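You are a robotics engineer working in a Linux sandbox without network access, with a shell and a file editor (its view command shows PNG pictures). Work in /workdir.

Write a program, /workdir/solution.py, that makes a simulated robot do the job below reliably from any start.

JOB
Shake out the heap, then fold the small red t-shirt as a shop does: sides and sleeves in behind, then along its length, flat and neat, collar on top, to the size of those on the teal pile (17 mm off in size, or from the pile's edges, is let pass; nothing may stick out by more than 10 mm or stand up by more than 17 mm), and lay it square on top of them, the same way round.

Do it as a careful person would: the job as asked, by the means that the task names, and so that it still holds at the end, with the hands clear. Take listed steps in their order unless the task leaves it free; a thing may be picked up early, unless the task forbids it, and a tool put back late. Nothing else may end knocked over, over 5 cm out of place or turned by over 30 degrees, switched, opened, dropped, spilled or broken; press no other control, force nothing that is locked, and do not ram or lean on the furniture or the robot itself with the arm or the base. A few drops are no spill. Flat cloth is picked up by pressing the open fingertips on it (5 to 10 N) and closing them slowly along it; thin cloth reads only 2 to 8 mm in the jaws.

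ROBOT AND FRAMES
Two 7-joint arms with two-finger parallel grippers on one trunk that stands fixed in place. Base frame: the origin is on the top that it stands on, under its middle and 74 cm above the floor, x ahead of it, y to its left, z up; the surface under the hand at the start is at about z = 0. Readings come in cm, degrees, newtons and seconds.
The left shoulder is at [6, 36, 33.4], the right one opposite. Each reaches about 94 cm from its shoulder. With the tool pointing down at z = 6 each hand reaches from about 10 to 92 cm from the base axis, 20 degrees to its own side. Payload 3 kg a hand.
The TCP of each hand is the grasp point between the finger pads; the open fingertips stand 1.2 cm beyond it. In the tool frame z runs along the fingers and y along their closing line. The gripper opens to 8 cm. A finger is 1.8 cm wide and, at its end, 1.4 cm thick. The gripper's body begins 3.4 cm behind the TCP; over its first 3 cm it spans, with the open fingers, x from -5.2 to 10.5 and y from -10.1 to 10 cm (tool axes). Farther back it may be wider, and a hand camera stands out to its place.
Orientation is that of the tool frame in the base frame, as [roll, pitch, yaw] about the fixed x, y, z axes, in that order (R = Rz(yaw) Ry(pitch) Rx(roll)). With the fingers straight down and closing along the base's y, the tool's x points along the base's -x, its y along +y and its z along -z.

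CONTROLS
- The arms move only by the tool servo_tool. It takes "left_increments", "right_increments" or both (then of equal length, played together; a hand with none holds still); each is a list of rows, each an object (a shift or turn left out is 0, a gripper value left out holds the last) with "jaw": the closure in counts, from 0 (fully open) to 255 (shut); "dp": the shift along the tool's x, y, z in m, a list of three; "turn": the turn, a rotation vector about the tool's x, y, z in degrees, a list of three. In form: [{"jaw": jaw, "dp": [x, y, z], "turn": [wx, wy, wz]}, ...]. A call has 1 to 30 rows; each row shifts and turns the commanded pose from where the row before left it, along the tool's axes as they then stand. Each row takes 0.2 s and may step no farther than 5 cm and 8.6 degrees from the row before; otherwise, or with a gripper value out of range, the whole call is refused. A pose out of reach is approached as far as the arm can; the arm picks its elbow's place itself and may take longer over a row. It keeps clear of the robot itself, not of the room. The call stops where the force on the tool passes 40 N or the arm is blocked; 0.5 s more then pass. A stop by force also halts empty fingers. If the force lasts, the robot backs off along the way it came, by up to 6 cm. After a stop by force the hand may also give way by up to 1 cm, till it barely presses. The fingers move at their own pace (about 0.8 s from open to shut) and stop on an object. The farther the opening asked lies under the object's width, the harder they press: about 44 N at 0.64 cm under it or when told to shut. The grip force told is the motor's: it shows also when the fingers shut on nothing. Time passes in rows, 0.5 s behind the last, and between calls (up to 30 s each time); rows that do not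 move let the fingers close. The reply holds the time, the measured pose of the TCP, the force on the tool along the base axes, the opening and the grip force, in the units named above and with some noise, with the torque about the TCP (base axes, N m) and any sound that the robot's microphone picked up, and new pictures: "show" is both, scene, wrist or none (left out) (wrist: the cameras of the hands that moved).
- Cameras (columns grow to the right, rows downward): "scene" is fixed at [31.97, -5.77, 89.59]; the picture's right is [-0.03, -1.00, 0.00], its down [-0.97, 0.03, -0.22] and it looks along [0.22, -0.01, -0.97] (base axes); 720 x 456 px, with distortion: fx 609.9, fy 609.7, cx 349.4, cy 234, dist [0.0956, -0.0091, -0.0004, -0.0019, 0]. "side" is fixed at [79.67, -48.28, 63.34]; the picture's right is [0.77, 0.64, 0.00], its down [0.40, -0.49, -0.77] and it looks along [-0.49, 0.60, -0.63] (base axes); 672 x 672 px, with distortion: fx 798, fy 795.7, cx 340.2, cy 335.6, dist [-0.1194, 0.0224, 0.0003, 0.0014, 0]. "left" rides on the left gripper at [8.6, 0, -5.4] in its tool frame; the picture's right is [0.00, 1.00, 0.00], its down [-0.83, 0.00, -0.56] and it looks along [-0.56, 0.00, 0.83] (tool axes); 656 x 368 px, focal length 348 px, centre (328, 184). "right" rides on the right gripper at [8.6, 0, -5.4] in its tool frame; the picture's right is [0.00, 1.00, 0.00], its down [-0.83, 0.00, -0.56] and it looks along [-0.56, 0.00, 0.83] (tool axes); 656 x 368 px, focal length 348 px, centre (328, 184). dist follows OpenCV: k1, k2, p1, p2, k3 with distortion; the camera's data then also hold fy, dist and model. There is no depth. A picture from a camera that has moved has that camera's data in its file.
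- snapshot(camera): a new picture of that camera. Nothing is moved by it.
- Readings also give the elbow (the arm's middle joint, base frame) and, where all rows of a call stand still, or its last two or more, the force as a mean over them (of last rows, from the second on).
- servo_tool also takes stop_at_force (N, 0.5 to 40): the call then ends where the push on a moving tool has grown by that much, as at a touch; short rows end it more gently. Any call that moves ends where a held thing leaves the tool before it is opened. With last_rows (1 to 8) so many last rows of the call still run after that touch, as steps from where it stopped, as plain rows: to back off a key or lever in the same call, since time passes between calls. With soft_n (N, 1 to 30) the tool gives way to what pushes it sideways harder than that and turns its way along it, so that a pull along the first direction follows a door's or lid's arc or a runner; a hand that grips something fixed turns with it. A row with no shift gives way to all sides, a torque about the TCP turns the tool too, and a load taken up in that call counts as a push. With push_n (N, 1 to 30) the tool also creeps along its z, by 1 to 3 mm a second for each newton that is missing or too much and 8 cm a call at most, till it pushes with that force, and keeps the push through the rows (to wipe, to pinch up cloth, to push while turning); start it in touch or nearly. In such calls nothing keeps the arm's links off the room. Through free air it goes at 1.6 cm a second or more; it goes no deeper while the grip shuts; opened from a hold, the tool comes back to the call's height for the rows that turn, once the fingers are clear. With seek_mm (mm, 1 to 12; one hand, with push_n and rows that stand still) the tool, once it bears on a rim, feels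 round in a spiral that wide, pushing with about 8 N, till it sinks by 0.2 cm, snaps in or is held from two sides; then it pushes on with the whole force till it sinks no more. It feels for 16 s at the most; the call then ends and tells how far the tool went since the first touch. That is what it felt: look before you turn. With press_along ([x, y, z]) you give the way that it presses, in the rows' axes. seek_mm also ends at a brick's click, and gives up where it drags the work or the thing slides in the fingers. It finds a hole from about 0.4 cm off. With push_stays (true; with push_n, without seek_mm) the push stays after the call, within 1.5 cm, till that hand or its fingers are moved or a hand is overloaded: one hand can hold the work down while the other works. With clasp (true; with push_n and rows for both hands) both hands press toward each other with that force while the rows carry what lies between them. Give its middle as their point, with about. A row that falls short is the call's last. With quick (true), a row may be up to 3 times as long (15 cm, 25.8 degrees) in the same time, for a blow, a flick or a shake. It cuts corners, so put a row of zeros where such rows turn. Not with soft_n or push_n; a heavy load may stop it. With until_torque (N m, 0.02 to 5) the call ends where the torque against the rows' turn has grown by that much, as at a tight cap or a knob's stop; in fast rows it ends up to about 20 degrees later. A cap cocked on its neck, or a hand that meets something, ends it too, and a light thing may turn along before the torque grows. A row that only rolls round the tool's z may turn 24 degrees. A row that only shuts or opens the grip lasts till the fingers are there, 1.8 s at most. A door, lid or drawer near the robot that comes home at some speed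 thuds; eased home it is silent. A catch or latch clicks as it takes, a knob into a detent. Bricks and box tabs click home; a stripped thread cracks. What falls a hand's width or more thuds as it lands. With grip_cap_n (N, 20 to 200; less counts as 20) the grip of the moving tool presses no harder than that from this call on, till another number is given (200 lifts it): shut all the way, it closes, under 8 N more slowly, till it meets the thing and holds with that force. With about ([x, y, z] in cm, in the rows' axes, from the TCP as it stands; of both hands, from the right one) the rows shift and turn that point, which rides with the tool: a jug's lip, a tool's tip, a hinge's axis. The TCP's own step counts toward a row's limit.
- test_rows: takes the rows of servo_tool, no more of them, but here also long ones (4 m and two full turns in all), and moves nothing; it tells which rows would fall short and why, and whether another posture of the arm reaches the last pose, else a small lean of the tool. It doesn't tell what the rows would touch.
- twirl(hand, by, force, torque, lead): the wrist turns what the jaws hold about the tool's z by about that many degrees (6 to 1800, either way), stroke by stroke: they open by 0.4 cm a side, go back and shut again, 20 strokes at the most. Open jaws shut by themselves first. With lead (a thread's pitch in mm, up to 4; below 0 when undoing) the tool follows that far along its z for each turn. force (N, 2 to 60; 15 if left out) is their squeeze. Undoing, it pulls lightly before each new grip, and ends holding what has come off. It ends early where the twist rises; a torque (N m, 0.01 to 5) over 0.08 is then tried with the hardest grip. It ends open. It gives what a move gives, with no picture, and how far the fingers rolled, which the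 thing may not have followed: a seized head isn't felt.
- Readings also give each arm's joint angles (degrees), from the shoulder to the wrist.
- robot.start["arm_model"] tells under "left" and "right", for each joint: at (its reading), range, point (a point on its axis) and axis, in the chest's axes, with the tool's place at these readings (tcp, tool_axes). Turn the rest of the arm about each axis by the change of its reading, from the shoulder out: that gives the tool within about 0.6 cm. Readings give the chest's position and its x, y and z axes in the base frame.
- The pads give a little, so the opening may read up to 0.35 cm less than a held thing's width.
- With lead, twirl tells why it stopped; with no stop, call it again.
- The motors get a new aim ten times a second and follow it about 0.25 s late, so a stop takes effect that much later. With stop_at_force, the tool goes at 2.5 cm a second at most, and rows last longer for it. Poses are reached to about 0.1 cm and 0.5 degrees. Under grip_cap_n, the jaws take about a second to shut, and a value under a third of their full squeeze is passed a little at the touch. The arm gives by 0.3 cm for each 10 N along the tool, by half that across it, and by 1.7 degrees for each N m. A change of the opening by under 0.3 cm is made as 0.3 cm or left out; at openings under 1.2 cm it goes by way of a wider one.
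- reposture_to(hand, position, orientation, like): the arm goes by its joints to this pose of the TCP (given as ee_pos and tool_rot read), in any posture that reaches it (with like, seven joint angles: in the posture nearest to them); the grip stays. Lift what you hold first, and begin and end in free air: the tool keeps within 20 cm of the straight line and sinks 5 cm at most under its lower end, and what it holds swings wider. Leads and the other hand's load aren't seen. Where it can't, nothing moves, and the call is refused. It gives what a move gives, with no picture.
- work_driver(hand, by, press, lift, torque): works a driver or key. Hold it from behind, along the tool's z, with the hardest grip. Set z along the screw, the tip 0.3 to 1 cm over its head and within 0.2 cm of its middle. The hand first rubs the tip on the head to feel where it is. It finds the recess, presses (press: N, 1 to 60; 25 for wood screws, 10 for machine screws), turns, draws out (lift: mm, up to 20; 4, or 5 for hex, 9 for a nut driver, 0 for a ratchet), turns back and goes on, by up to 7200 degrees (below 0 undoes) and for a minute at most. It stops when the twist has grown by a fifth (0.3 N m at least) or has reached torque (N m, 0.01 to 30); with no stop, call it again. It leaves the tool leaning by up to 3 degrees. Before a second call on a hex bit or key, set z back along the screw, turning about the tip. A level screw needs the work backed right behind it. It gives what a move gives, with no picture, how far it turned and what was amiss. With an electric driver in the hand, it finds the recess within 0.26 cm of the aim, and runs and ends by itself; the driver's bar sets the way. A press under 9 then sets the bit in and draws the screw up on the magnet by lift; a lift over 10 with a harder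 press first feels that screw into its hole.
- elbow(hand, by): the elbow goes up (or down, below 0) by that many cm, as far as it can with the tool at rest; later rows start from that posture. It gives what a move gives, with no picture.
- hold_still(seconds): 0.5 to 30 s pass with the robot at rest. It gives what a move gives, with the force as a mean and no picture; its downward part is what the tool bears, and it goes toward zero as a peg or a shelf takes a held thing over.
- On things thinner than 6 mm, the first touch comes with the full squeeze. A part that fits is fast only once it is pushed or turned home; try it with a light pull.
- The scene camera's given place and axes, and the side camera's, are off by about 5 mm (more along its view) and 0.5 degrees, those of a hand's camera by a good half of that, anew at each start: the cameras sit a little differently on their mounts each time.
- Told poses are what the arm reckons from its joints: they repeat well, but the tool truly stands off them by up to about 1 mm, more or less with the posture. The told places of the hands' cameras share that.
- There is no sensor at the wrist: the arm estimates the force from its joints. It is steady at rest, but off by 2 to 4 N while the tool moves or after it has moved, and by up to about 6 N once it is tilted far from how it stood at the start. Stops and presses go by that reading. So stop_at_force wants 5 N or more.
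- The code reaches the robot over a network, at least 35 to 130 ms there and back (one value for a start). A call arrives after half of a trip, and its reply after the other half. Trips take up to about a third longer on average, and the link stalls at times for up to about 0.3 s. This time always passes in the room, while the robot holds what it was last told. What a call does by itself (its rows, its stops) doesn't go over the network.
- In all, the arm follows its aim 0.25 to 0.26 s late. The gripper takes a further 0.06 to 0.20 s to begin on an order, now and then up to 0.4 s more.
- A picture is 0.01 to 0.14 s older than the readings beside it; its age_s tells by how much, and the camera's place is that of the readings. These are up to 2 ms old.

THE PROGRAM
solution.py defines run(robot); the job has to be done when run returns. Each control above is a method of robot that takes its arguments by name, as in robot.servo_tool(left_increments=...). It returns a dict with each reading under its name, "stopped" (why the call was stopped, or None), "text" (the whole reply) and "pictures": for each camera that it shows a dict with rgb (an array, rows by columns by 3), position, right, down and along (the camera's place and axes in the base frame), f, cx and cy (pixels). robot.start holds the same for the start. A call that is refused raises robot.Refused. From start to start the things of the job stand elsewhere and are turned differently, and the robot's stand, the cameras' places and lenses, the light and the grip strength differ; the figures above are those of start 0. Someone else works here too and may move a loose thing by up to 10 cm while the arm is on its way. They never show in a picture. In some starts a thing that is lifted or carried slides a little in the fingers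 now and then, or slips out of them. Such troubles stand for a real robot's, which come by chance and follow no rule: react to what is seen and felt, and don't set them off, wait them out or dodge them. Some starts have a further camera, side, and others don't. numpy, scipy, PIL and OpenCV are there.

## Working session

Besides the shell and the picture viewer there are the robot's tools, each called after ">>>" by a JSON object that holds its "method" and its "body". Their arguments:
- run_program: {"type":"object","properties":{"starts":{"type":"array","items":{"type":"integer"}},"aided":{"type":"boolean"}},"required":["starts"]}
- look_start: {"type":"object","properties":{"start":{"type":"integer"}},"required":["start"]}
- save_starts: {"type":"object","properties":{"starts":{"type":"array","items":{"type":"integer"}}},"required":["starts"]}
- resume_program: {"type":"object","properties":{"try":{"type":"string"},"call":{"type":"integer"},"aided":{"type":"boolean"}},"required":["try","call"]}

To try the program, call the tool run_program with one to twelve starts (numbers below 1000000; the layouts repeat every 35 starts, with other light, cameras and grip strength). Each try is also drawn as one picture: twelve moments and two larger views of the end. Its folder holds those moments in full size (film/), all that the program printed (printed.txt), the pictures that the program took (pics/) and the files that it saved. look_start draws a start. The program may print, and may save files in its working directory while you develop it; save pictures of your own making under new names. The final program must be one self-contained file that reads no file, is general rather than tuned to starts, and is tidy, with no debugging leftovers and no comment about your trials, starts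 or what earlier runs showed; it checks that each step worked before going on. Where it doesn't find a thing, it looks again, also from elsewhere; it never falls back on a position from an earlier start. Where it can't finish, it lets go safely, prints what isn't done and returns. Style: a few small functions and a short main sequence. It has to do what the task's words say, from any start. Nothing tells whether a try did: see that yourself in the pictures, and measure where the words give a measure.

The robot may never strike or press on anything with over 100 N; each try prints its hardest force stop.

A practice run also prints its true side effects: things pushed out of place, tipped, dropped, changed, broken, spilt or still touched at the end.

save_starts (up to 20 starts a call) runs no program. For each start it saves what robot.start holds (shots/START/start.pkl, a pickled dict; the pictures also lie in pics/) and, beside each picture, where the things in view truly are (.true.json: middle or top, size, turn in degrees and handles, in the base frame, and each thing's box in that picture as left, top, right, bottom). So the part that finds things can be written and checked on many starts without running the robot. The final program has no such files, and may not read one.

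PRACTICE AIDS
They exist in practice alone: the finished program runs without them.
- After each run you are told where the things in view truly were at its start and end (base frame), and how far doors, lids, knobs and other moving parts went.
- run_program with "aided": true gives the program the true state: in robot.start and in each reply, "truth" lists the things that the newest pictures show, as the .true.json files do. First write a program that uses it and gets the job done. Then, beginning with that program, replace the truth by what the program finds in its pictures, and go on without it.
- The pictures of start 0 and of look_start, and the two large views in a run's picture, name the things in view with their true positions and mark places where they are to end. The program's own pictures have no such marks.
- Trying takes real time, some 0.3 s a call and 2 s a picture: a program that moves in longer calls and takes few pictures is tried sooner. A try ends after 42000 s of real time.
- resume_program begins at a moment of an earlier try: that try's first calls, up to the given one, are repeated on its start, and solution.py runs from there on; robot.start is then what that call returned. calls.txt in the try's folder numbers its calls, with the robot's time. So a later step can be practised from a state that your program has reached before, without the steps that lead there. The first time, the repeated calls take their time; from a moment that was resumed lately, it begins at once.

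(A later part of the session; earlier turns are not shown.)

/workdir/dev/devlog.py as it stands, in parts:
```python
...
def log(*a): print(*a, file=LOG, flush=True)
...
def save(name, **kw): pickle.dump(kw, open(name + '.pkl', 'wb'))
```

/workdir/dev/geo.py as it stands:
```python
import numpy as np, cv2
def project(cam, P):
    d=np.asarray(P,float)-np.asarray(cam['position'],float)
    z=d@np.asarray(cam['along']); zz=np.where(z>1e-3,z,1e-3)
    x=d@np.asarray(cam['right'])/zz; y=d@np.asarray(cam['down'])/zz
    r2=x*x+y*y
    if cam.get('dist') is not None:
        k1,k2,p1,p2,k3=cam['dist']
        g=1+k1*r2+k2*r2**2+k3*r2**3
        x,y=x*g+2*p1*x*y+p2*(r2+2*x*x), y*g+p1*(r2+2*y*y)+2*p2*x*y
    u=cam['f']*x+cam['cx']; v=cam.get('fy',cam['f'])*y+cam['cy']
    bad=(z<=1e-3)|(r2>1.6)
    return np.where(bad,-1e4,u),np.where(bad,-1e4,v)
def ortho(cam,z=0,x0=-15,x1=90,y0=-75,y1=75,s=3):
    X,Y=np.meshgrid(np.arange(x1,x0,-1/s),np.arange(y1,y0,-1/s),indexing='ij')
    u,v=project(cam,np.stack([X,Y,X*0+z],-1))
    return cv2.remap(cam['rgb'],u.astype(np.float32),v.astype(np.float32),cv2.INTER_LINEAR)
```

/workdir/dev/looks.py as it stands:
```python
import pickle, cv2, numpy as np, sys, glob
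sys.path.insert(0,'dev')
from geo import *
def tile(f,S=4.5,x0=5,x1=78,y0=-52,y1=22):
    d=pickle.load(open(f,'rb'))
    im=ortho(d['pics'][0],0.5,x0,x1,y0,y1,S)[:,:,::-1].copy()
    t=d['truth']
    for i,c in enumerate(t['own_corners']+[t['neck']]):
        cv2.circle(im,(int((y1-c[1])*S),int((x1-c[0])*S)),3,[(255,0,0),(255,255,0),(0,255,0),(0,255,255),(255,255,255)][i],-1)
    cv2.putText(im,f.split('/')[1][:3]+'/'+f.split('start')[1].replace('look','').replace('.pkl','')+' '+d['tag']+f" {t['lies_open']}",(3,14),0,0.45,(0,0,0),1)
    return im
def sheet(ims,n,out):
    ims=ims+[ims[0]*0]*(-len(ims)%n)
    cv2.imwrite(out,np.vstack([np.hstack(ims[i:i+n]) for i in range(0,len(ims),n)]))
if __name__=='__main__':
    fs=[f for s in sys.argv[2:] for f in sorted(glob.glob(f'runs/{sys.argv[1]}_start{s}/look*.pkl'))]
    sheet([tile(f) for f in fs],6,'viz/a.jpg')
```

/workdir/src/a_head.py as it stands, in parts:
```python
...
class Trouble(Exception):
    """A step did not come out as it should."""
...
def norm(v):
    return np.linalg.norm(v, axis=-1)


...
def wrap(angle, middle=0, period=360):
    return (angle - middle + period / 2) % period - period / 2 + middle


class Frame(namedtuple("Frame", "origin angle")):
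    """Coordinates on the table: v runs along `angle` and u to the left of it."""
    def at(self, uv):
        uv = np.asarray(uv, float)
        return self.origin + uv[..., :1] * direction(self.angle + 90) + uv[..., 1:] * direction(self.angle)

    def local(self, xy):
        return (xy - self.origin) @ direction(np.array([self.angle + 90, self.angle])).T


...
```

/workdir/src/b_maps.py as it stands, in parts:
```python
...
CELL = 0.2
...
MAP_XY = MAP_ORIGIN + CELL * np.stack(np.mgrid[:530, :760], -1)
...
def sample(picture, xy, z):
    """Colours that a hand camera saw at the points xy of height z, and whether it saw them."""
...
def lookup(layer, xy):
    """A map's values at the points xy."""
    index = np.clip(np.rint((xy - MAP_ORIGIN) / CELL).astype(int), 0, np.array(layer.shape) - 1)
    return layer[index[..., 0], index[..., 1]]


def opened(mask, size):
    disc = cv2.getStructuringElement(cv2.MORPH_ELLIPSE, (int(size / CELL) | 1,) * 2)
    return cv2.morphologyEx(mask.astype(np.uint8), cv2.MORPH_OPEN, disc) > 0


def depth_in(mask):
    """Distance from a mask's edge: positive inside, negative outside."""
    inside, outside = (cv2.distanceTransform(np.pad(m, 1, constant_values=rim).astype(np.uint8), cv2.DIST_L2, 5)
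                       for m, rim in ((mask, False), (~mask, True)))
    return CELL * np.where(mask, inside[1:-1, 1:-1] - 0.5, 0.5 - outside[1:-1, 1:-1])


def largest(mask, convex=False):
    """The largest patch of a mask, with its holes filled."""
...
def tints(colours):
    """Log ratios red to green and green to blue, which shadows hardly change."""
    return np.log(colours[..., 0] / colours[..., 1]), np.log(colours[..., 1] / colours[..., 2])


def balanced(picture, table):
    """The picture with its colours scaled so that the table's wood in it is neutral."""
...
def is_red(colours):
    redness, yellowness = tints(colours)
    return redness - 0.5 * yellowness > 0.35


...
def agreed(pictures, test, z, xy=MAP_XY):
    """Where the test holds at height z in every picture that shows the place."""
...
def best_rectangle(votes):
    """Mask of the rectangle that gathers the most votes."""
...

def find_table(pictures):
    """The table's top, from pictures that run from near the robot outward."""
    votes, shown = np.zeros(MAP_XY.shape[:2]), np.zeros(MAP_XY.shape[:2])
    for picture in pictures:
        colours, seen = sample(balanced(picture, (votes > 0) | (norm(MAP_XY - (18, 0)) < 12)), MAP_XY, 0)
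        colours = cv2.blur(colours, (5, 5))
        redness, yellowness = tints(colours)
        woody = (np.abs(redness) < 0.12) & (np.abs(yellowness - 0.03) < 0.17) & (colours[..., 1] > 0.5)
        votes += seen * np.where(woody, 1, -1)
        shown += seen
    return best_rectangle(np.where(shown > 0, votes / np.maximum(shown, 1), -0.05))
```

View /workdir/viz/a.jpg

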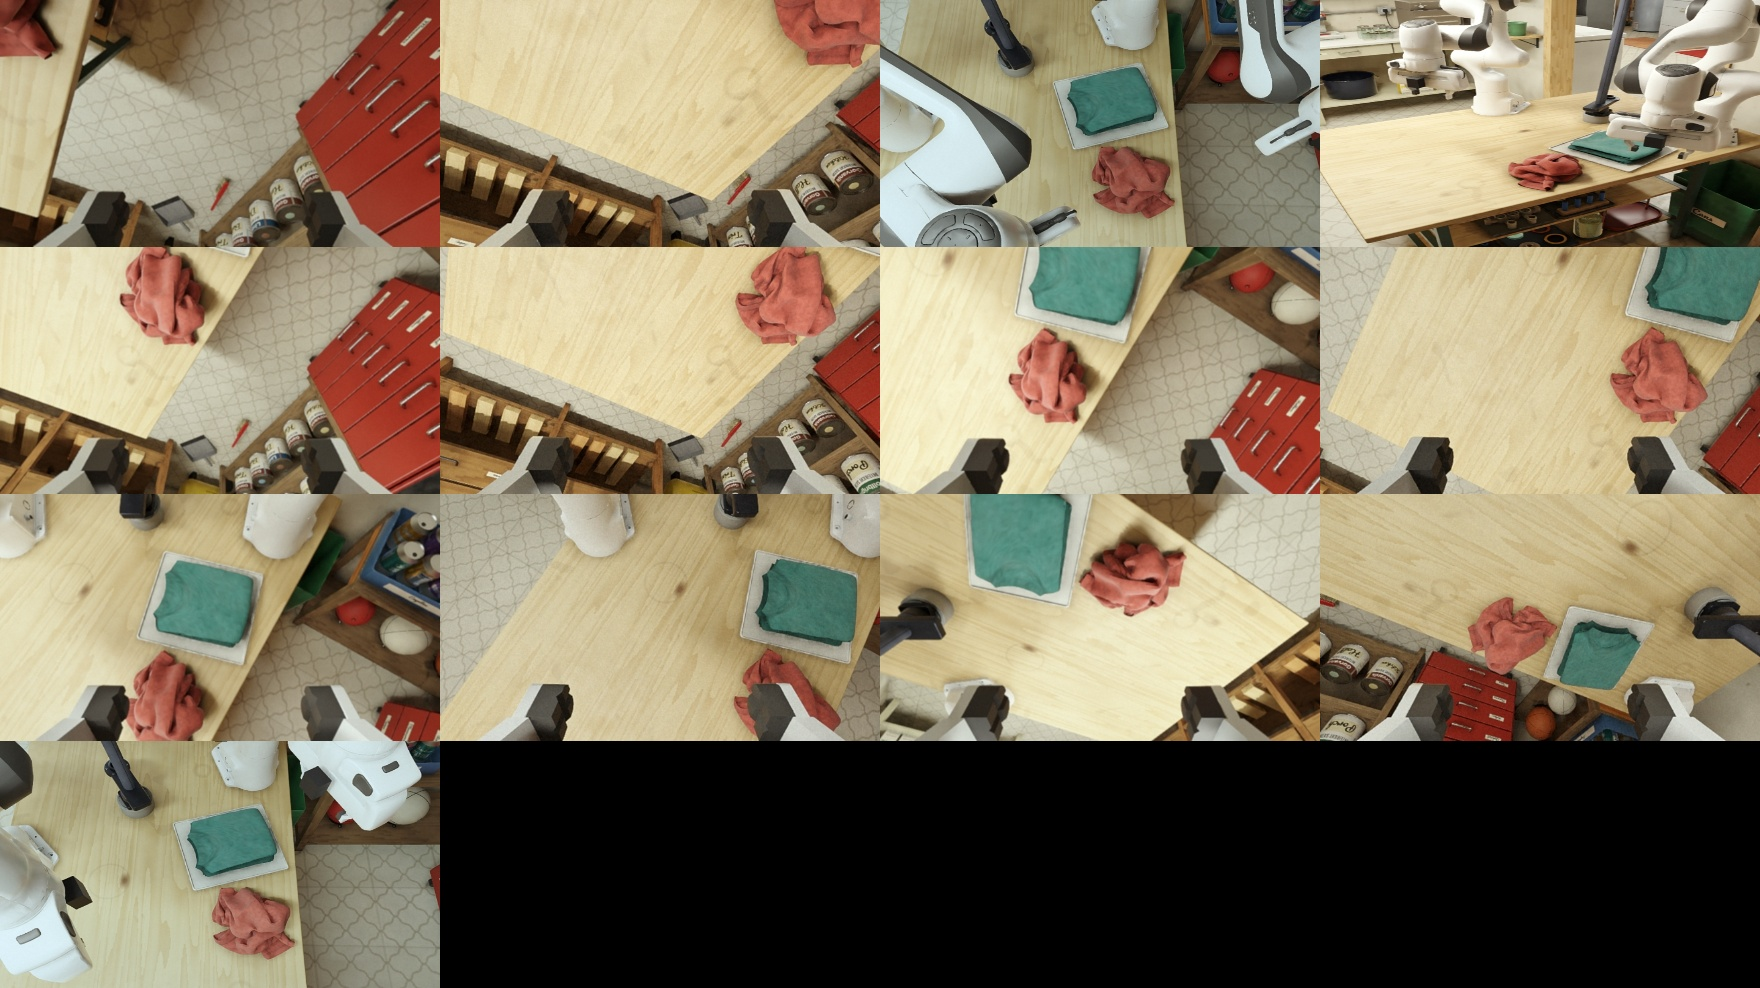

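```bash
cd /workdir; mkdir -p data; cat > dev/collect.py <<'E'
import pickle,glob,json,cv2,numpy as np,re
K=("rgb", "position", "right", "down", "along", "f", "cx", "cy")
for f in glob.glob('runs/00[789]_start*/survey.pkl'):
    s=int(re.search(r'start(\d+)',f)[1]); d=pickle.load(open(f,'rb'))
    d['views']=[{k:np.asarray(v[k]) for k in K} for v in d['views']]
    d['new']=not f.startswith('runs/007')
    pickle.dump(d,open(f'data/s{s}.pkl','wb'))
V=[]
for n in ['002_left','003_right','005_left','006_right','009_left','010_right']:
    j=json.load(open(f'runs/009_start4/pics/{n}.json')); j['rgb']=cv2.imread(f'runs/009_start4/pics/{n}.png')[:,:,::-1].copy()
    V.append({k:np.asarray(j[k]) for k in K})
pickle.dump(dict(views=V,truth=[],start=[],new=False),open('data/s4.pkl','wb'))
E
python dev/collect.py; ls data | wc -l
cat > dev/t4.py <<'E'
import pickle, cv2, numpy as np, sys, time
sys.path.insert(0,'dev')
from looks import sheet
exec(open('src/a_head.py').read()+open('src/b_maps.py').read())
ims=[]
for s in [1,10,13,16,18,4]:
    d=pickle.load(open(f'data/s{s}.pkl','rb'))
    for v in d['views'][:6]:
        c=cv2.blur(v['rgb'].astype(np.float32),(5,5))
        F=(c[...,0]+c[...,1])/2-c[...,2]-np.abs(c[...,0]-c[...,1])/2
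        F=F/np.percentile(F,85)
        ims.append(cv2.resize(cv2.applyColorMap(np.clip(F*200,0,255).astype(np.uint8),cv2.COLORMAP_TURBO),None,fx=0.4,fy=0.4,interpolation=cv2.INTER_AREA))
sheet(ims,6,'viz/a.jpg')
E
python dev/t4.py
```

```text
34
```

View /workdir/viz/a.jpg

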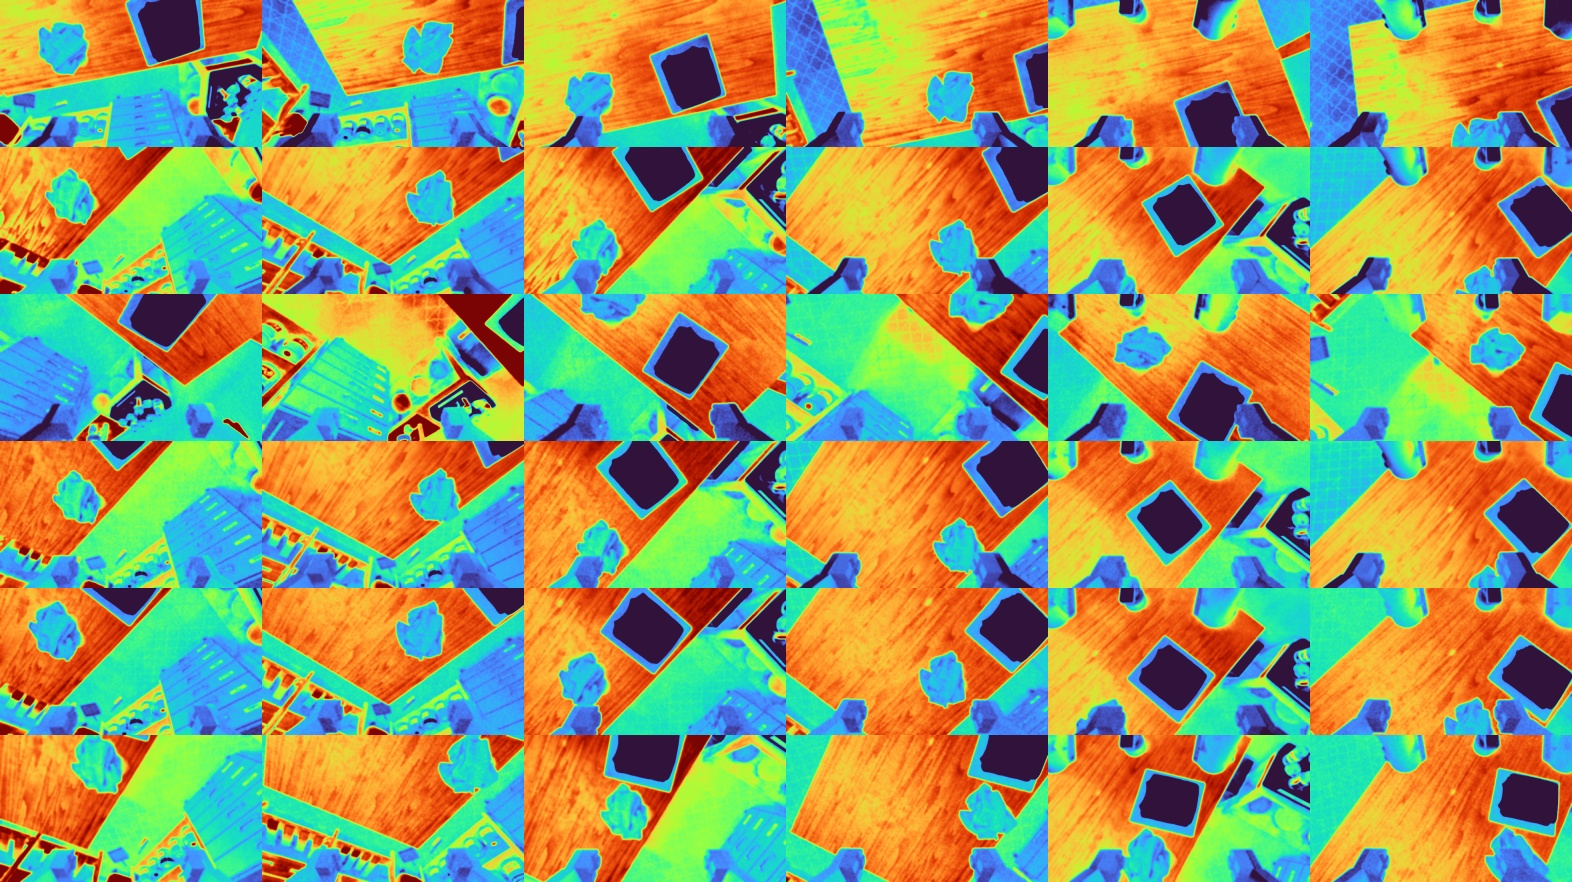

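```bash
cd /workdir; python - <<'E'
s=open('src/b_maps.py').read()
i=s.index('def find_table')
s=s[:i]+'''def find_table(pictures):
    """The table's top: the rectangle that is brightest and most yellow."""
    votes, shown = np.zeros(MAP_XY.shape[:2]), np.zeros(MAP_XY.shape[:2])
    for picture in pictures:
        colours, seen = sample(picture, MAP_XY, 0)
        red, green, blue = np.moveaxis(cv2.blur(colours, (5, 5)), -1, 0)
        woodiness = 1.35 * np.minimum(red, green) - blue
        vote = np.clip(8 * (woodiness / np.percentile(woodiness[seen], 96) - 0.72), -1, 1)
        votes += seen * np.where((red > 1.5 * green) | (green > 1.3 * red), -0.1, vote)
        shown += seen
    return best_rectangle(np.where(shown > 0, votes / np.maximum(shown, 1), -0.05))
'''
open('src/b_maps.py','w').write(s)
E
cat > dev/t2.py <<'E'
import pickle, cv2, numpy as np, sys, time,os
sys.path.insert(0,'dev')
from looks import sheet
exec(open('src/a_head.py').read()+open('src/b_maps.py').read())
ims=[]
for s in range(35):
    if not os.path.exists(f'data/s{s}.pkl'): continue
    d=pickle.load(open(f'data/s{s}.pkl','rb'))
    V=d['views'][:6][::-1]
    t=time.time(); T=find_table(V); t=time.time()-t
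    V=[balanced(v,T) for v in V]
    acc=np.zeros(MAP_XY.shape[:2]+(3,)); n=np.zeros(MAP_XY.shape[:2])+1e-6
    for v in V:
        c,seen=sample(v,MAP_XY,0); acc+=c*seen[...,None]*[200,175,120]; n+=seen
    im=np.clip(acc/n[...,None],0,255).astype(np.uint8)[:,:,::-1].copy()
    R=largest(opened(agreed(V,is_red,0.3)&(depth_in(T)>-3),0.6)); G=largest(opened(agreed(V,is_teal,3)&T,1))
    for m,c in ((T,(255,0,0)),(R,(0,255,255)),(G,(255,0,255))):
        cv2.drawContours(im,cv2.findContours(m.astype(np.uint8),0,1)[0],-1,c,3)
    im=cv2.resize(im[::-1,::-1],None,fx=0.36,fy=0.36,interpolation=cv2.INTER_AREA); cv2.putText(im,str(s),(3,16),0,0.6,(255,255,255),2)
    ims.append(im)
    np.save(f'data/table{s}.npy',T)
print(t)
sheet(ims,6,'viz/a.jpg')
E
rm dev/table*.npy; python dev/t2.py
```

```text
0.445223331451416
```

View /workdir/viz/a.jpg

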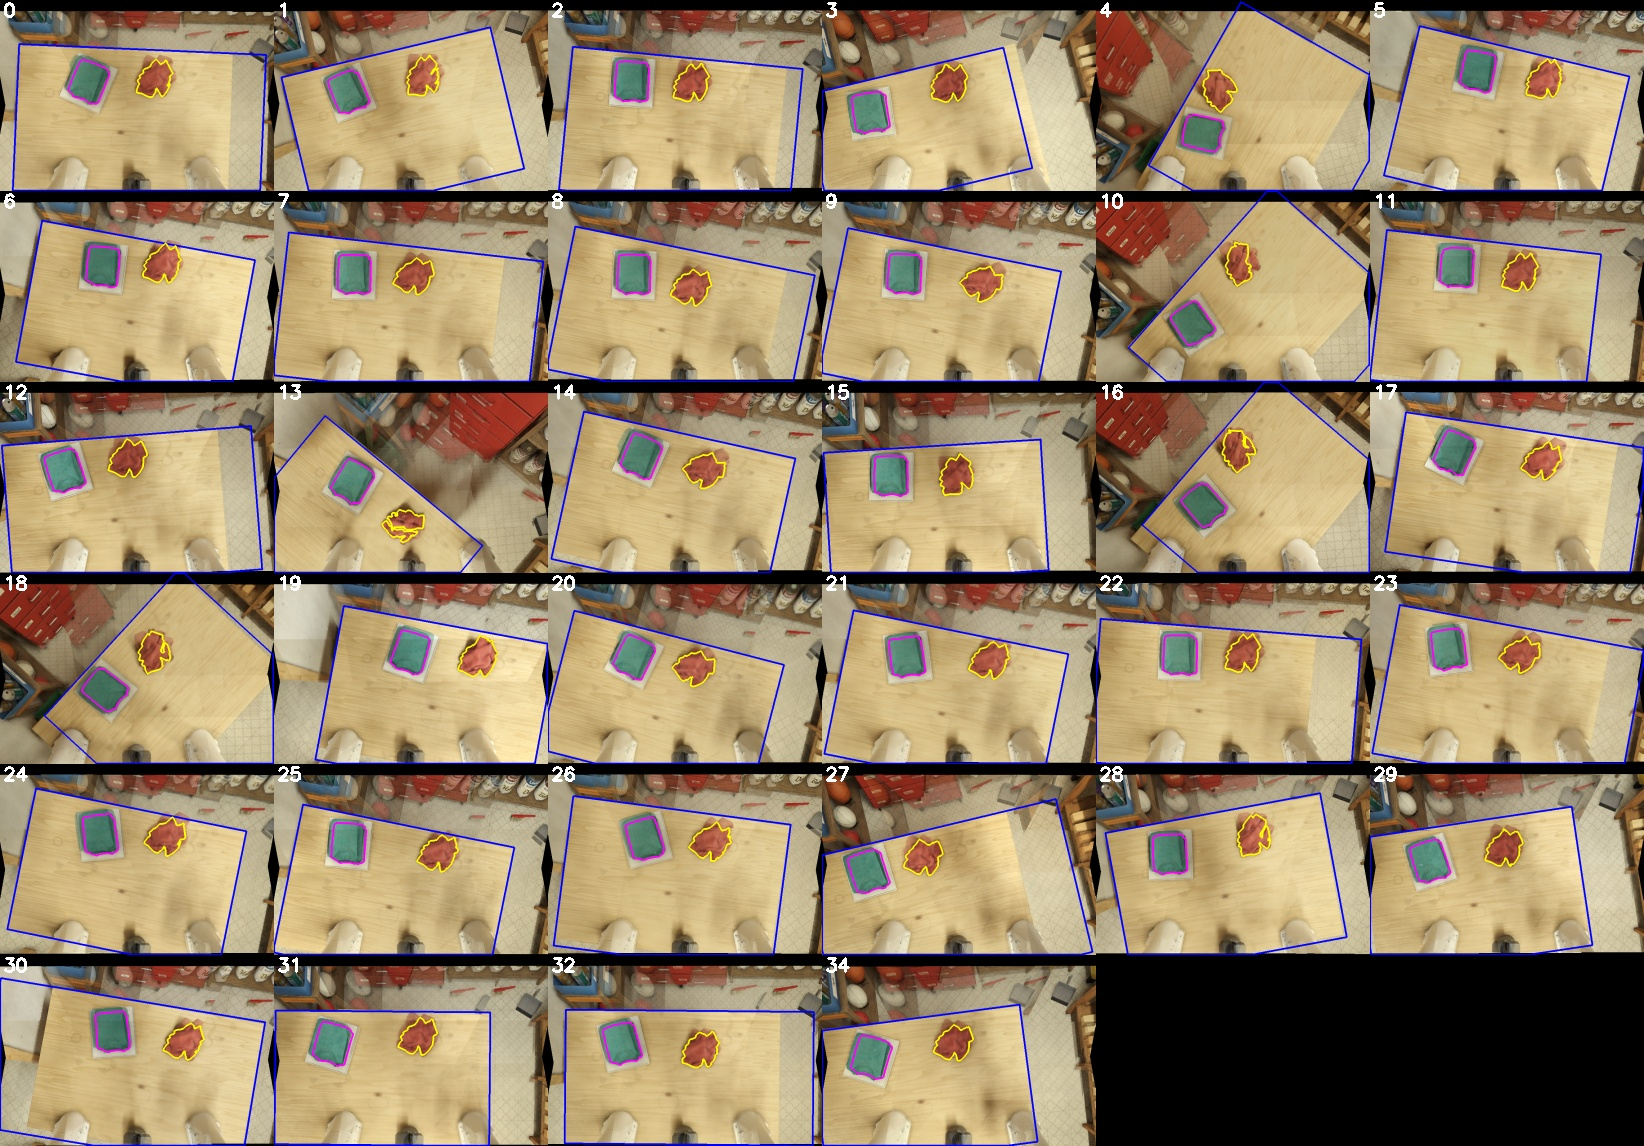

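```bash
cd /workdir; cat > dev/t5.py <<'E'
import pickle, cv2, numpy as np, sys, time,os
exec(open('src/a_head.py').read()+open('src/b_maps.py').read())
S=[s for s in range(35) if s!=33]
XY=MAP_XY[::2,::2]
def feats(s):
    V=pickle.load(open(f'data/s{s}.pkl','rb'))['views'][:6]
    out=[]
    for p in V:
        c,seen=sample(p,MAP_XY,0); out.append((cv2.blur(c,(5,5))[::2,::2],seen[::2,::2]))
    return out
D={s:feats(s) for s in S}
def votes(F,k=0.0,thr=0.68,pc=92,gain=8):
    v=np.zeros(XY.shape[:2]); n=v.copy()
    for c,seen in F:
        r,g,b=np.moveaxis(c,-1,0); w=(1+k)*np.minimum(r,g)-b
        vote=np.clip(gain*(w/np.percentile(w[seen],pc)-thr),-1,1)
        v+=seen*np.where((r>1.5*g)|(g>1.3*r),-0.1,vote); n+=seen
    return np.where(n>0,v/np.maximum(n,1),-0.05),n>0
if not os.path.exists('data/tables.pkl'):
    T={}
    for s in S:
        v,_=votes(D[s],0.1); best=None
        def cost(p):
            uv=np.abs(Frame(p[:2],p[2]).local(XY[::2,::2])); m=np.clip(np.minimum(60-uv[...,0],40-uv[...,1])+0.5,0,1)
            return -(m*v[::2,::2]).sum()
        m=np.load(f'data/table{s}.npy'); (cx,cy),(a,b),ang=cv2.minAreaRect(MAP_XY[m].astype(np.float32))
        c=[(cost(np.array([x,y,a])),x,y,a) for x in range(0,70,8) for y in range(-24,50,8) for a in (wrap(ang,0,90),wrap(ang,0,90)+90)]
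        r=minimize(cost,np.array(min(c)[1:],float),method='Nelder-Mead',options=dict(initial_simplex=np.array(min(c)[1:],float)+np.r_[np.zeros((1,3)),4*np.eye(3)]))
        T[s]=r.x; print(s,r.x.round(1),end='; ')
    pickle.dump(T,open('data/tables.pkl','wb'))
T=pickle.load(open('data/tables.pkl','rb'))
for par in [(0,0.68,92),(0,0.62,92),(0.08,0.7,92),(0.08,0.66,96),(0.15,0.72,92),(-0.05,0.6,92)]:
    bad=[]
    for s in S:
        v,seen=votes(D[s],*par); big=np.zeros(MAP_XY.shape[:2]); big[::2,::2]=v
        m=best_rectangle(big)[::2,::2]
        uv=np.abs(Frame(T[s][:2],T[s][2]).local(XY)); d=np.minimum(60-uv[...,0],40-uv[...,1]); ok=seen&(XY[...,0]>10)
        leak=-d[m&ok].min(); miss=d[~m&ok].max()
        if leak>2 or miss>2.5: bad.append((s,round(leak),round(miss)))
    print(par,bad)
E
python dev/t5.py
```

```text
0 [32.8  7.2 -2.3]; 1 [31.7  4.9 13.1]; 2 [28.3  6.4 -5.8]; 3 [17.5 38.3 13.9]; 4 [26.6 -9.6 59.8]; 5 [ 32.9  -0.3 -13.5]; 6 [ 33.2   1.2 -10.6]; 7 [30.4 12.2 -7. ]; 8 [ 28.8   9.9 -11.7]; 9 [ 28.1  10.4 -12.1]; 10 [ 30.9 -11.1  47.8]; 11 [31.7 11.7 -6.4]; 12 [29.7 11.6  4.8]; 13 [ 12.5  26.9 -40.3]; 14 [ 31.5   6.  -13. ]; 15 [24.6 12.7  3. ]; 16 [ 32.3 -12.4  49.4]; 17 [35.2  2.9 -9.2]; 18 [ 30.1 -11.6  47.1]; 19 [ 31.5 -14.6 -10.5]; 20 [ 25.5  13.1 -14.7]; 21 [ 28.1   7.4 -11.8]; 22 [30.  16.6 -4.9]; 23 [ 32.    8.  -10.7]; 24 [ 35.4   5.6 -11.4]; 25 [ 26.4   9.1 -11.1]; 26 [34.5  7.2 -7.8]; 27 [21.4 22.5 13.7]; 28 [33.2  4.3 10.3]; 29 [27.9 17.8  8.3]; 30 [ 33.   -5.1 -10.2]; 31 [28.6 16.7 -1.2]; 32 [29.   6.9 -0.7]; 34 [24.9 20.9  6.6]; (0, 0.68, 92) [(3, 9, 22), (4, 0, 3), (10, 0, 7), (16, 0, 8), (18, 1, 11)]
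(0, 0.62, 92) [(3, 9, 3), (16, 0, 6), (18, 1, 11)]
(0.08, 0.7, 92) [(3, 9, 3), (4, 0, 3), (10, 0, 8), (16, 0, 8), (18, 0, 10)]
(0.08, 0.66, 96) [(3, 9, 3), (10, 0, 8), (16, 0, 6), (18, 0, 10)]
(0.15, 0.72, 92) [(3, 8, 0), (4, 0, 3), (10, 0, 11), (16, 0, 9), (18, 0, 10)]
(-0.05, 0.6, 92) [(1, 0, 21), (3, 53, 17), (13, 0, 3), (16, 0, 6), (18, 1, 11)]
```

```bash
cd /workdir; sed -i 's/woodiness = 1.35 \* np/woodiness = 1.08 * np/; s/96) - 0.72), -1, 1)/96) - 0.66), -1, 1)/; s/that is brightest and most yellow/that is most yellow/' src/b_maps.py
cat > dev/t6.py <<'E'
import pickle, cv2, numpy as np, sys, time,os
sys.path.insert(0,'dev')
from looks import sheet
exec(open('src/a_head.py').read()+open('src/b_maps.py').read())
for s in range(35):
    if s!=33: np.save(f'data/table{s}.npy',find_table(pickle.load(open(f'data/s{s}.pkl','rb'))['views'][:6]))
ims=[]
for s in [13,10,28,1]:
    d=pickle.load(open(f'data/s{s}.pkl','rb')); T=np.load(f'data/table{s}.npy')
    V=[balanced(v,T) for v in d['views'][:6]]
    c=np.array([x for x in d['start'] if 'red' in x['name']][0]['centre'][:2])
    xy=c+0.15*np.stack(np.mgrid[-100:100,-100:100],-1)
    row=[];row2=[]
    for v in V:
        col,seen=sample(v,xy,0.3); r,y=tints(col)
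        row.append(np.clip(col*[200,175,120]*seen[...,None],0,255).astype(np.uint8)[:,:,::-1])
        row2.append(cv2.applyColorMap(np.clip((r-0.5*y)*200+40,0,255).astype(np.uint8),cv2.COLORMAP_TURBO)*seen[...,None].astype(np.uint8))
    ims+=[np.vstack([a,b]) for a,b in zip(row,row2)]
sheet(ims,12,'viz/a.jpg')
E
python dev/t6.py; python -c "
import cv2; im=cv2.imread('viz/a.jpg'); cv2.imwrite('viz/a.jpg',cv2.resize(im,None,fx=0.7,fy=0.7,interpolation=cv2.INTER_AREA))"
```

```text
(no output)
```

View /workdir/viz/a.jpg

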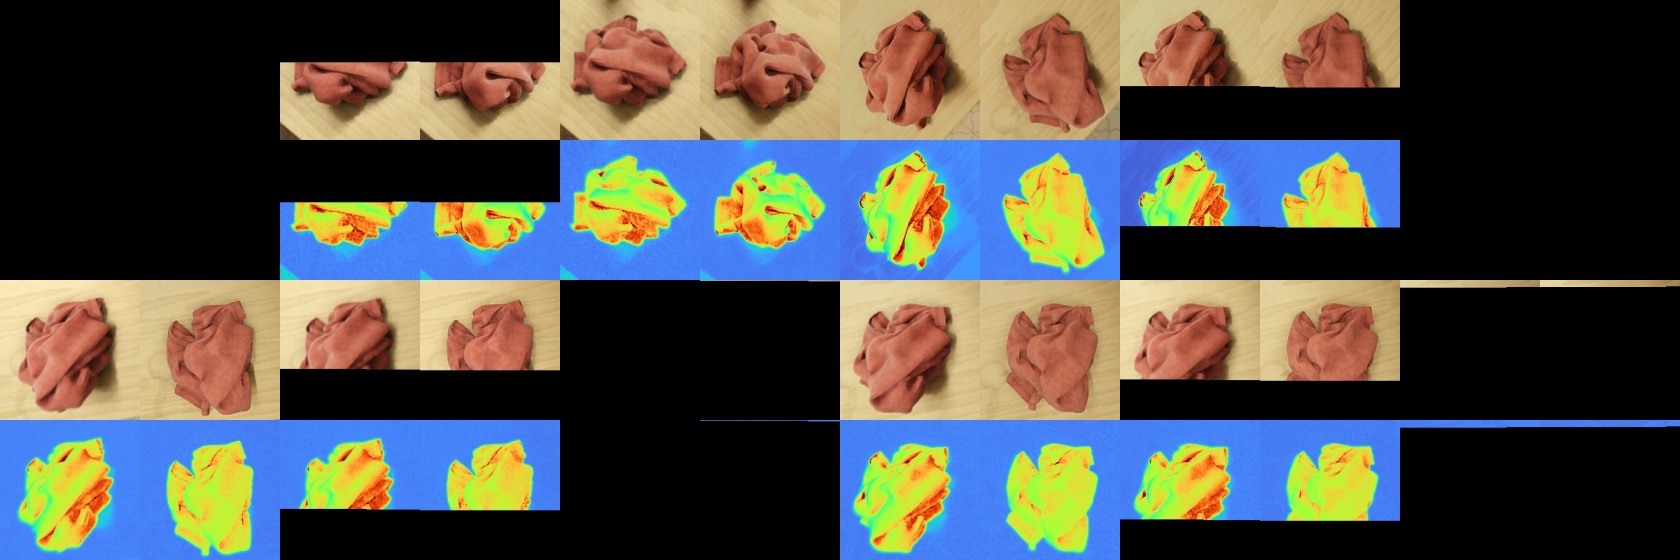

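```bash
cd /workdir; sed -i 's/0.5 \* yellowness > 0.35/0.5 * yellowness > 0.24/' src/b_maps.py
cat > dev/t7.py <<'E'
import pickle, cv2, numpy as np, sys, time,os
sys.path.insert(0,'dev')
from looks import sheet
exec(open('src/a_head.py').read()+open('src/b_maps.py').read())
def dark_lines(picture, xy, z):
    colours,seen=sample(picture,xy,z)
    light=np.log(colours.sum(-1)).astype(np.float32)
    return cv2.GaussianBlur(light,(0,0),4)-cv2.GaussianBlur(light,(0,0),1)
ims=[];E=[]
for s in range(35):
    if s==33: continue
    d=pickle.load(open(f'data/s{s}.pkl','rb')); T=np.load(f'data/table{s}.npy')
    if not d['new']: continue
    top=max(d['truth'],key=lambda x:x['centre'][2]); c=np.array(top['centre'][:2])
    V=[balanced(v,T) for v in d['views'][6:8]]
    F=Frame(c,top['yaw']+90)
    uv=0.1*np.stack(np.mgrid[-140:141,-150:151],-1); xy=F.at(uv)
    inner=(np.abs(uv)<(7.5,9.5)).all(-1)
    Z=np.arange(2,8,0.2); sc=[]
    for z in Z:
        a,b=(dark_lines(v,xy,z) for v in V)
        r=cv2.matchTemplate(a[50:-50,40:-40],b[65:-65,55:-55],cv2.TM_CCOEFF_NORMED); sc.append(r[15,15])
    m=agreed(V,is_teal,4.7,xy); p=uv[largest(m)]
    (cu,cv_),(w,l),a=cv2.minAreaRect(p.astype(np.float32))
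    if w>l: w,l=l,w
    E.append([cu,cv_,w,l,wrap(a,0,90),Z[np.argmax(sc)],max(sc)]); print(s,np.round(E[-1],2))
    if len(ims)<12:
      for v in V:
        im=np.clip(sample(v,xy,4.7)[0]*[200,175,120]*1.5,0,255).astype(np.uint8)[:,:,::-1].copy()
        cv2.rectangle(im,(150-114,140-94),(150+114,140+94),(0,0,255),1); ims.append(im)
print(np.mean(E,0).round(2),np.std(E,0).round(2))
sheet(ims,6,'viz/a.jpg')
E
python dev/t7.py
```

```text
2 [ 0.06 -0.13 16.48 21.19 -0.95  5.2   0.15]
6 [-0.05 -0.15 17.5  20.1   0.    4.2   0.07]
7 [ 0.02 -0.13 17.08 19.16 -0.59  7.8  -0.  ]
8 [ 0.   -0.23 17.49 20.17 -0.6   2.4   0.05]
9 [ 0.05 -0.2  16.7  19.6   0.    3.    0.26]
11 [ 0.08 -0.19 16.09 21.03 -1.74  5.6   0.14]
12 [-0.   -0.2  17.2  19.8   0.    7.    0.03]
14 [ 0.05 -0.1  17.5  21.4   0.    5.2   0.1 ]
15 [ 0.05 -0.1  17.7  20.8   0.    4.4   0.17]
17 [-0.05 -0.25 16.7  20.5   0.    4.2   0.11]
20 [ 0.05 -0.15 16.9  20.5   0.    4.8   0.1 ]
21 [ 0.2  -0.05 17.8  20.1   0.    2.2   0.  ]
22 [ 0.05 -0.25 16.5  21.3   0.    5.6   0.17]
23 [ 0.1  -0.15 16.6  20.5   0.    3.6   0.13]
24 [ 0.1  -0.2  16.4  20.4   0.    3.2   0.19]
25 [-0.05 -0.1  16.9  20.6   0.    4.    0.2 ]
26 [ 0.2  -0.23 17.68 19.97 -0.6   2.2   0.03]
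28 [-0.18 -0.24 17.48 19.57 -0.58  7.    0.03]
29 [ 0.2  -0.09 16.67 19.87 -0.6   3.4   0.39]
30 [ 1.700e-01 -1.000e-02  1.649e+01  2.039e+01 -1.040e+00  3.200e+00
  2.400e-01]
31 [-0.05 -0.1  17.1  19.6   0.    3.6   0.04]
32 [ 0.05 -0.1  16.9  20.6   0.    4.6   0.24]
[ 0.05 -0.15 16.99 20.33 -0.3   4.38  0.13] [0.09 0.07 0.48 0.59 0.46 1.51 0.1 ]
```

View /workdir/viz/a.jpg

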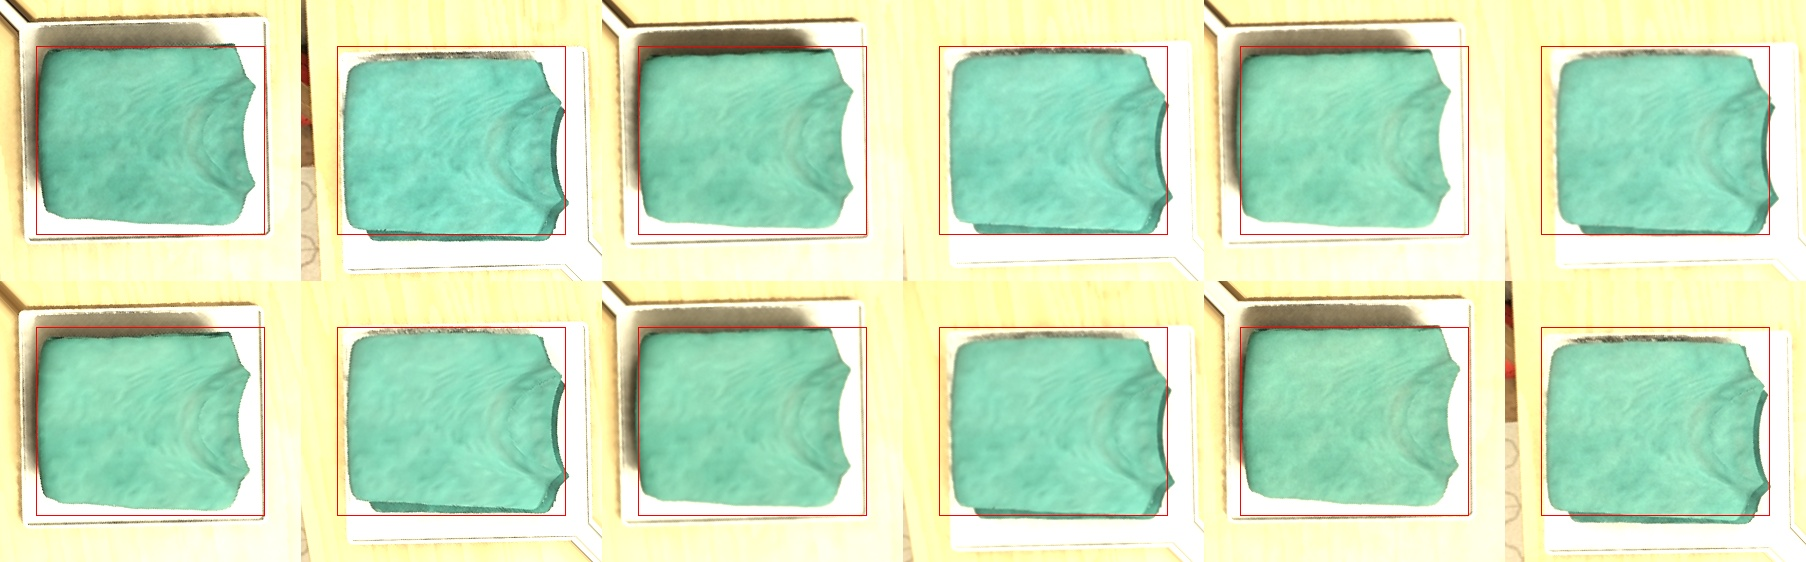

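```bash
cd /workdir; cat > src/d_seeing.py <<'E'


# ---------------------------------------------------------------- finding things

Box = namedtuple("Box", "frame width length")  # the frame's origin is the middle
Room = namedtuple("Room", "table table_depth free_depth pile_depth pile_top")


def box_round(mask, angle):
    """The least rectangle round a mask, with its length nearest to the given angle."""
    points = MAP_XY[mask]
    frames = [Frame(np.zeros(2), angle + turn) for turn in np.arange(-45, 45, 0.5)]
    ends = np.array([np.percentile(frame.local(points[::3]), (0.5, 99.5), axis=0) for frame in frames])
    frame = frames[np.argmin(np.diff(ends, axis=1).prod(-1))]
    low, high = np.percentile(frame.local(points), (0.05, 99.95), axis=0)
    return Box(Frame(frame.at((low + high) / 2), frame.angle), *(high - low + CELL))


def patch_in(pictures, test, z, where):
    return largest(opened(agreed(pictures, test, z) & where, 0.6))


def aligned(pictures, test, z, where):
    """Two opposite views, each moved half way to the other, which cancels the camera's mounting error."""
    masks = [patch_in([picture], test, z, where).astype(np.float32) for picture in pictures]
    both = np.logical_and(*(sample(picture, MAP_XY, z)[1] for picture in pictures)) & where
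    first, second = (np.where(both, 2 * mask - 1, 0).astype(np.float32) for mask in masks)
    match = cv2.matchTemplate(np.pad(first, 12), second * (depth_in(both) > 12 * CELL), cv2.TM_CCORR)
    shift = np.r_[CELL * (np.array(np.unravel_index(match.argmax(), match.shape)) - 12), 0]
    return [dict(picture, position=picture["position"] + k * shift) for picture, k in zip(pictures, (-0.5, 0.5))]


def measure_pile(pictures, top, where):
    """The top shirt of the pile; its frame points to the collar, which is the end with the blunt corners."""
    mask = patch_in(pictures, is_teal, top, where)
    if not mask.any():
        raise Trouble("the pile is not in view")
    box = box_round(mask, 0)
    whole = patch_in(aligned(pictures, is_teal, top - 1, where), is_teal, top - 1, where)
    fills = []
    for angle in box.frame.angle + np.arange(0, 360, 90):
        end = box_round(whole, angle)
        strip = np.stack(np.meshgrid(np.linspace(-0.45, 0.45, 30) * end.width, end.length / 2 - np.linspace(0.2, 2.5, 12)), -1)
        fills.append((lookup(whole, end.frame.at(strip)).mean() + (end.width > end.length), angle, end))
    _, angle, end = min(fills)
    return Box(Frame(box.frame.origin, angle), end.width, end.length)
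E
cat > dev/t7.py <<'E'
import pickle, cv2, numpy as np, sys, time,os
np.set_printoptions(precision=2,suppress=True)
exec(''.join(open(f'src/{n}.py').read() for n in ('a_head','b_maps','c_arms','d_seeing')))
E=[]
for s in range(35):
    if s==33: continue
    d=pickle.load(open(f'data/s{s}.pkl','rb')); T=np.load(f'data/table{s}.npy')
    if not d['new']: continue
    top=max(d['truth'],key=lambda x:x['centre'][2]); c=np.array(top['centre'][:2])
    V=[balanced(v,T) for v in d['views'][6:8]]
    F=Frame(c,top['yaw']+90); t=time.time()
    b=measure_pile(V,4.7,T&(norm(MAP_XY-c)<22))
    E.append([*F.local(b.frame.origin),wrap(b.frame.angle-F.angle),b.width,b.length]); print(s,np.array(E[-1]),round(time.time()-t,1))
print(np.mean(E,0).round(2),np.std(E,0).round(2))
E
python dev/t7.py
```

```text
2 [ 0.02 -0.23  1.5  18.39 22.08] 0.3
6 [-0.14 -0.18  2.   18.17 21.76] 0.3
7 [-0.   -0.18  1.   18.2  21.51] 0.3
8 [-0.11 -0.3   2.   18.11 21.65] 0.3
9 [ 0.04 -0.29  0.5  18.21 21.81] 0.3
11 [ 0.09 -0.27  1.5  18.2  21.94] 0.3
12 [ 0.01 -0.27 -0.5  18.26 21.86] 0.3
14 [ 0.08 -0.2   0.5  18.49 22.14] 0.3
15 [-0.02 -0.21  1.5  18.41 21.85] 0.3
17 [-0.04 -0.41  0.   18.14 21.7 ] 0.3
20 [ 0.02 -0.17  0.5  18.09 21.63] 0.3
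21 [ 0.08 -0.13  1.5  18.41 22.02] 0.3
22 [-0.01 -0.3   1.   18.62 22.31] 0.3
23 [ 0.08 -0.16  0.5  18.11 21.72] 0.3
24 [-0.03 -0.23  2.   18.23 21.81] 0.3
25 [-0.06 -0.19  1.   18.21 21.65] 0.3
26 [ 0.19 -0.32  0.5  18.3  21.9 ] 0.3
28 [-0.17 -0.27  1.5  18.22 21.77] 0.3
29 [ 0.12 -0.15  1.5  17.95 21.43] 0.3
30 [ 0.14 -0.06  1.5  18.22 21.86] 0.3
31 [-0.03 -0.14  1.   17.99 21.51] 0.3
32 [ 0.02 -0.25  0.5  17.97 21.48] 0.3
[ 0.01 -0.22  1.05 18.22 21.79] [0.09 0.08 0.66 0.16 0.22]
```

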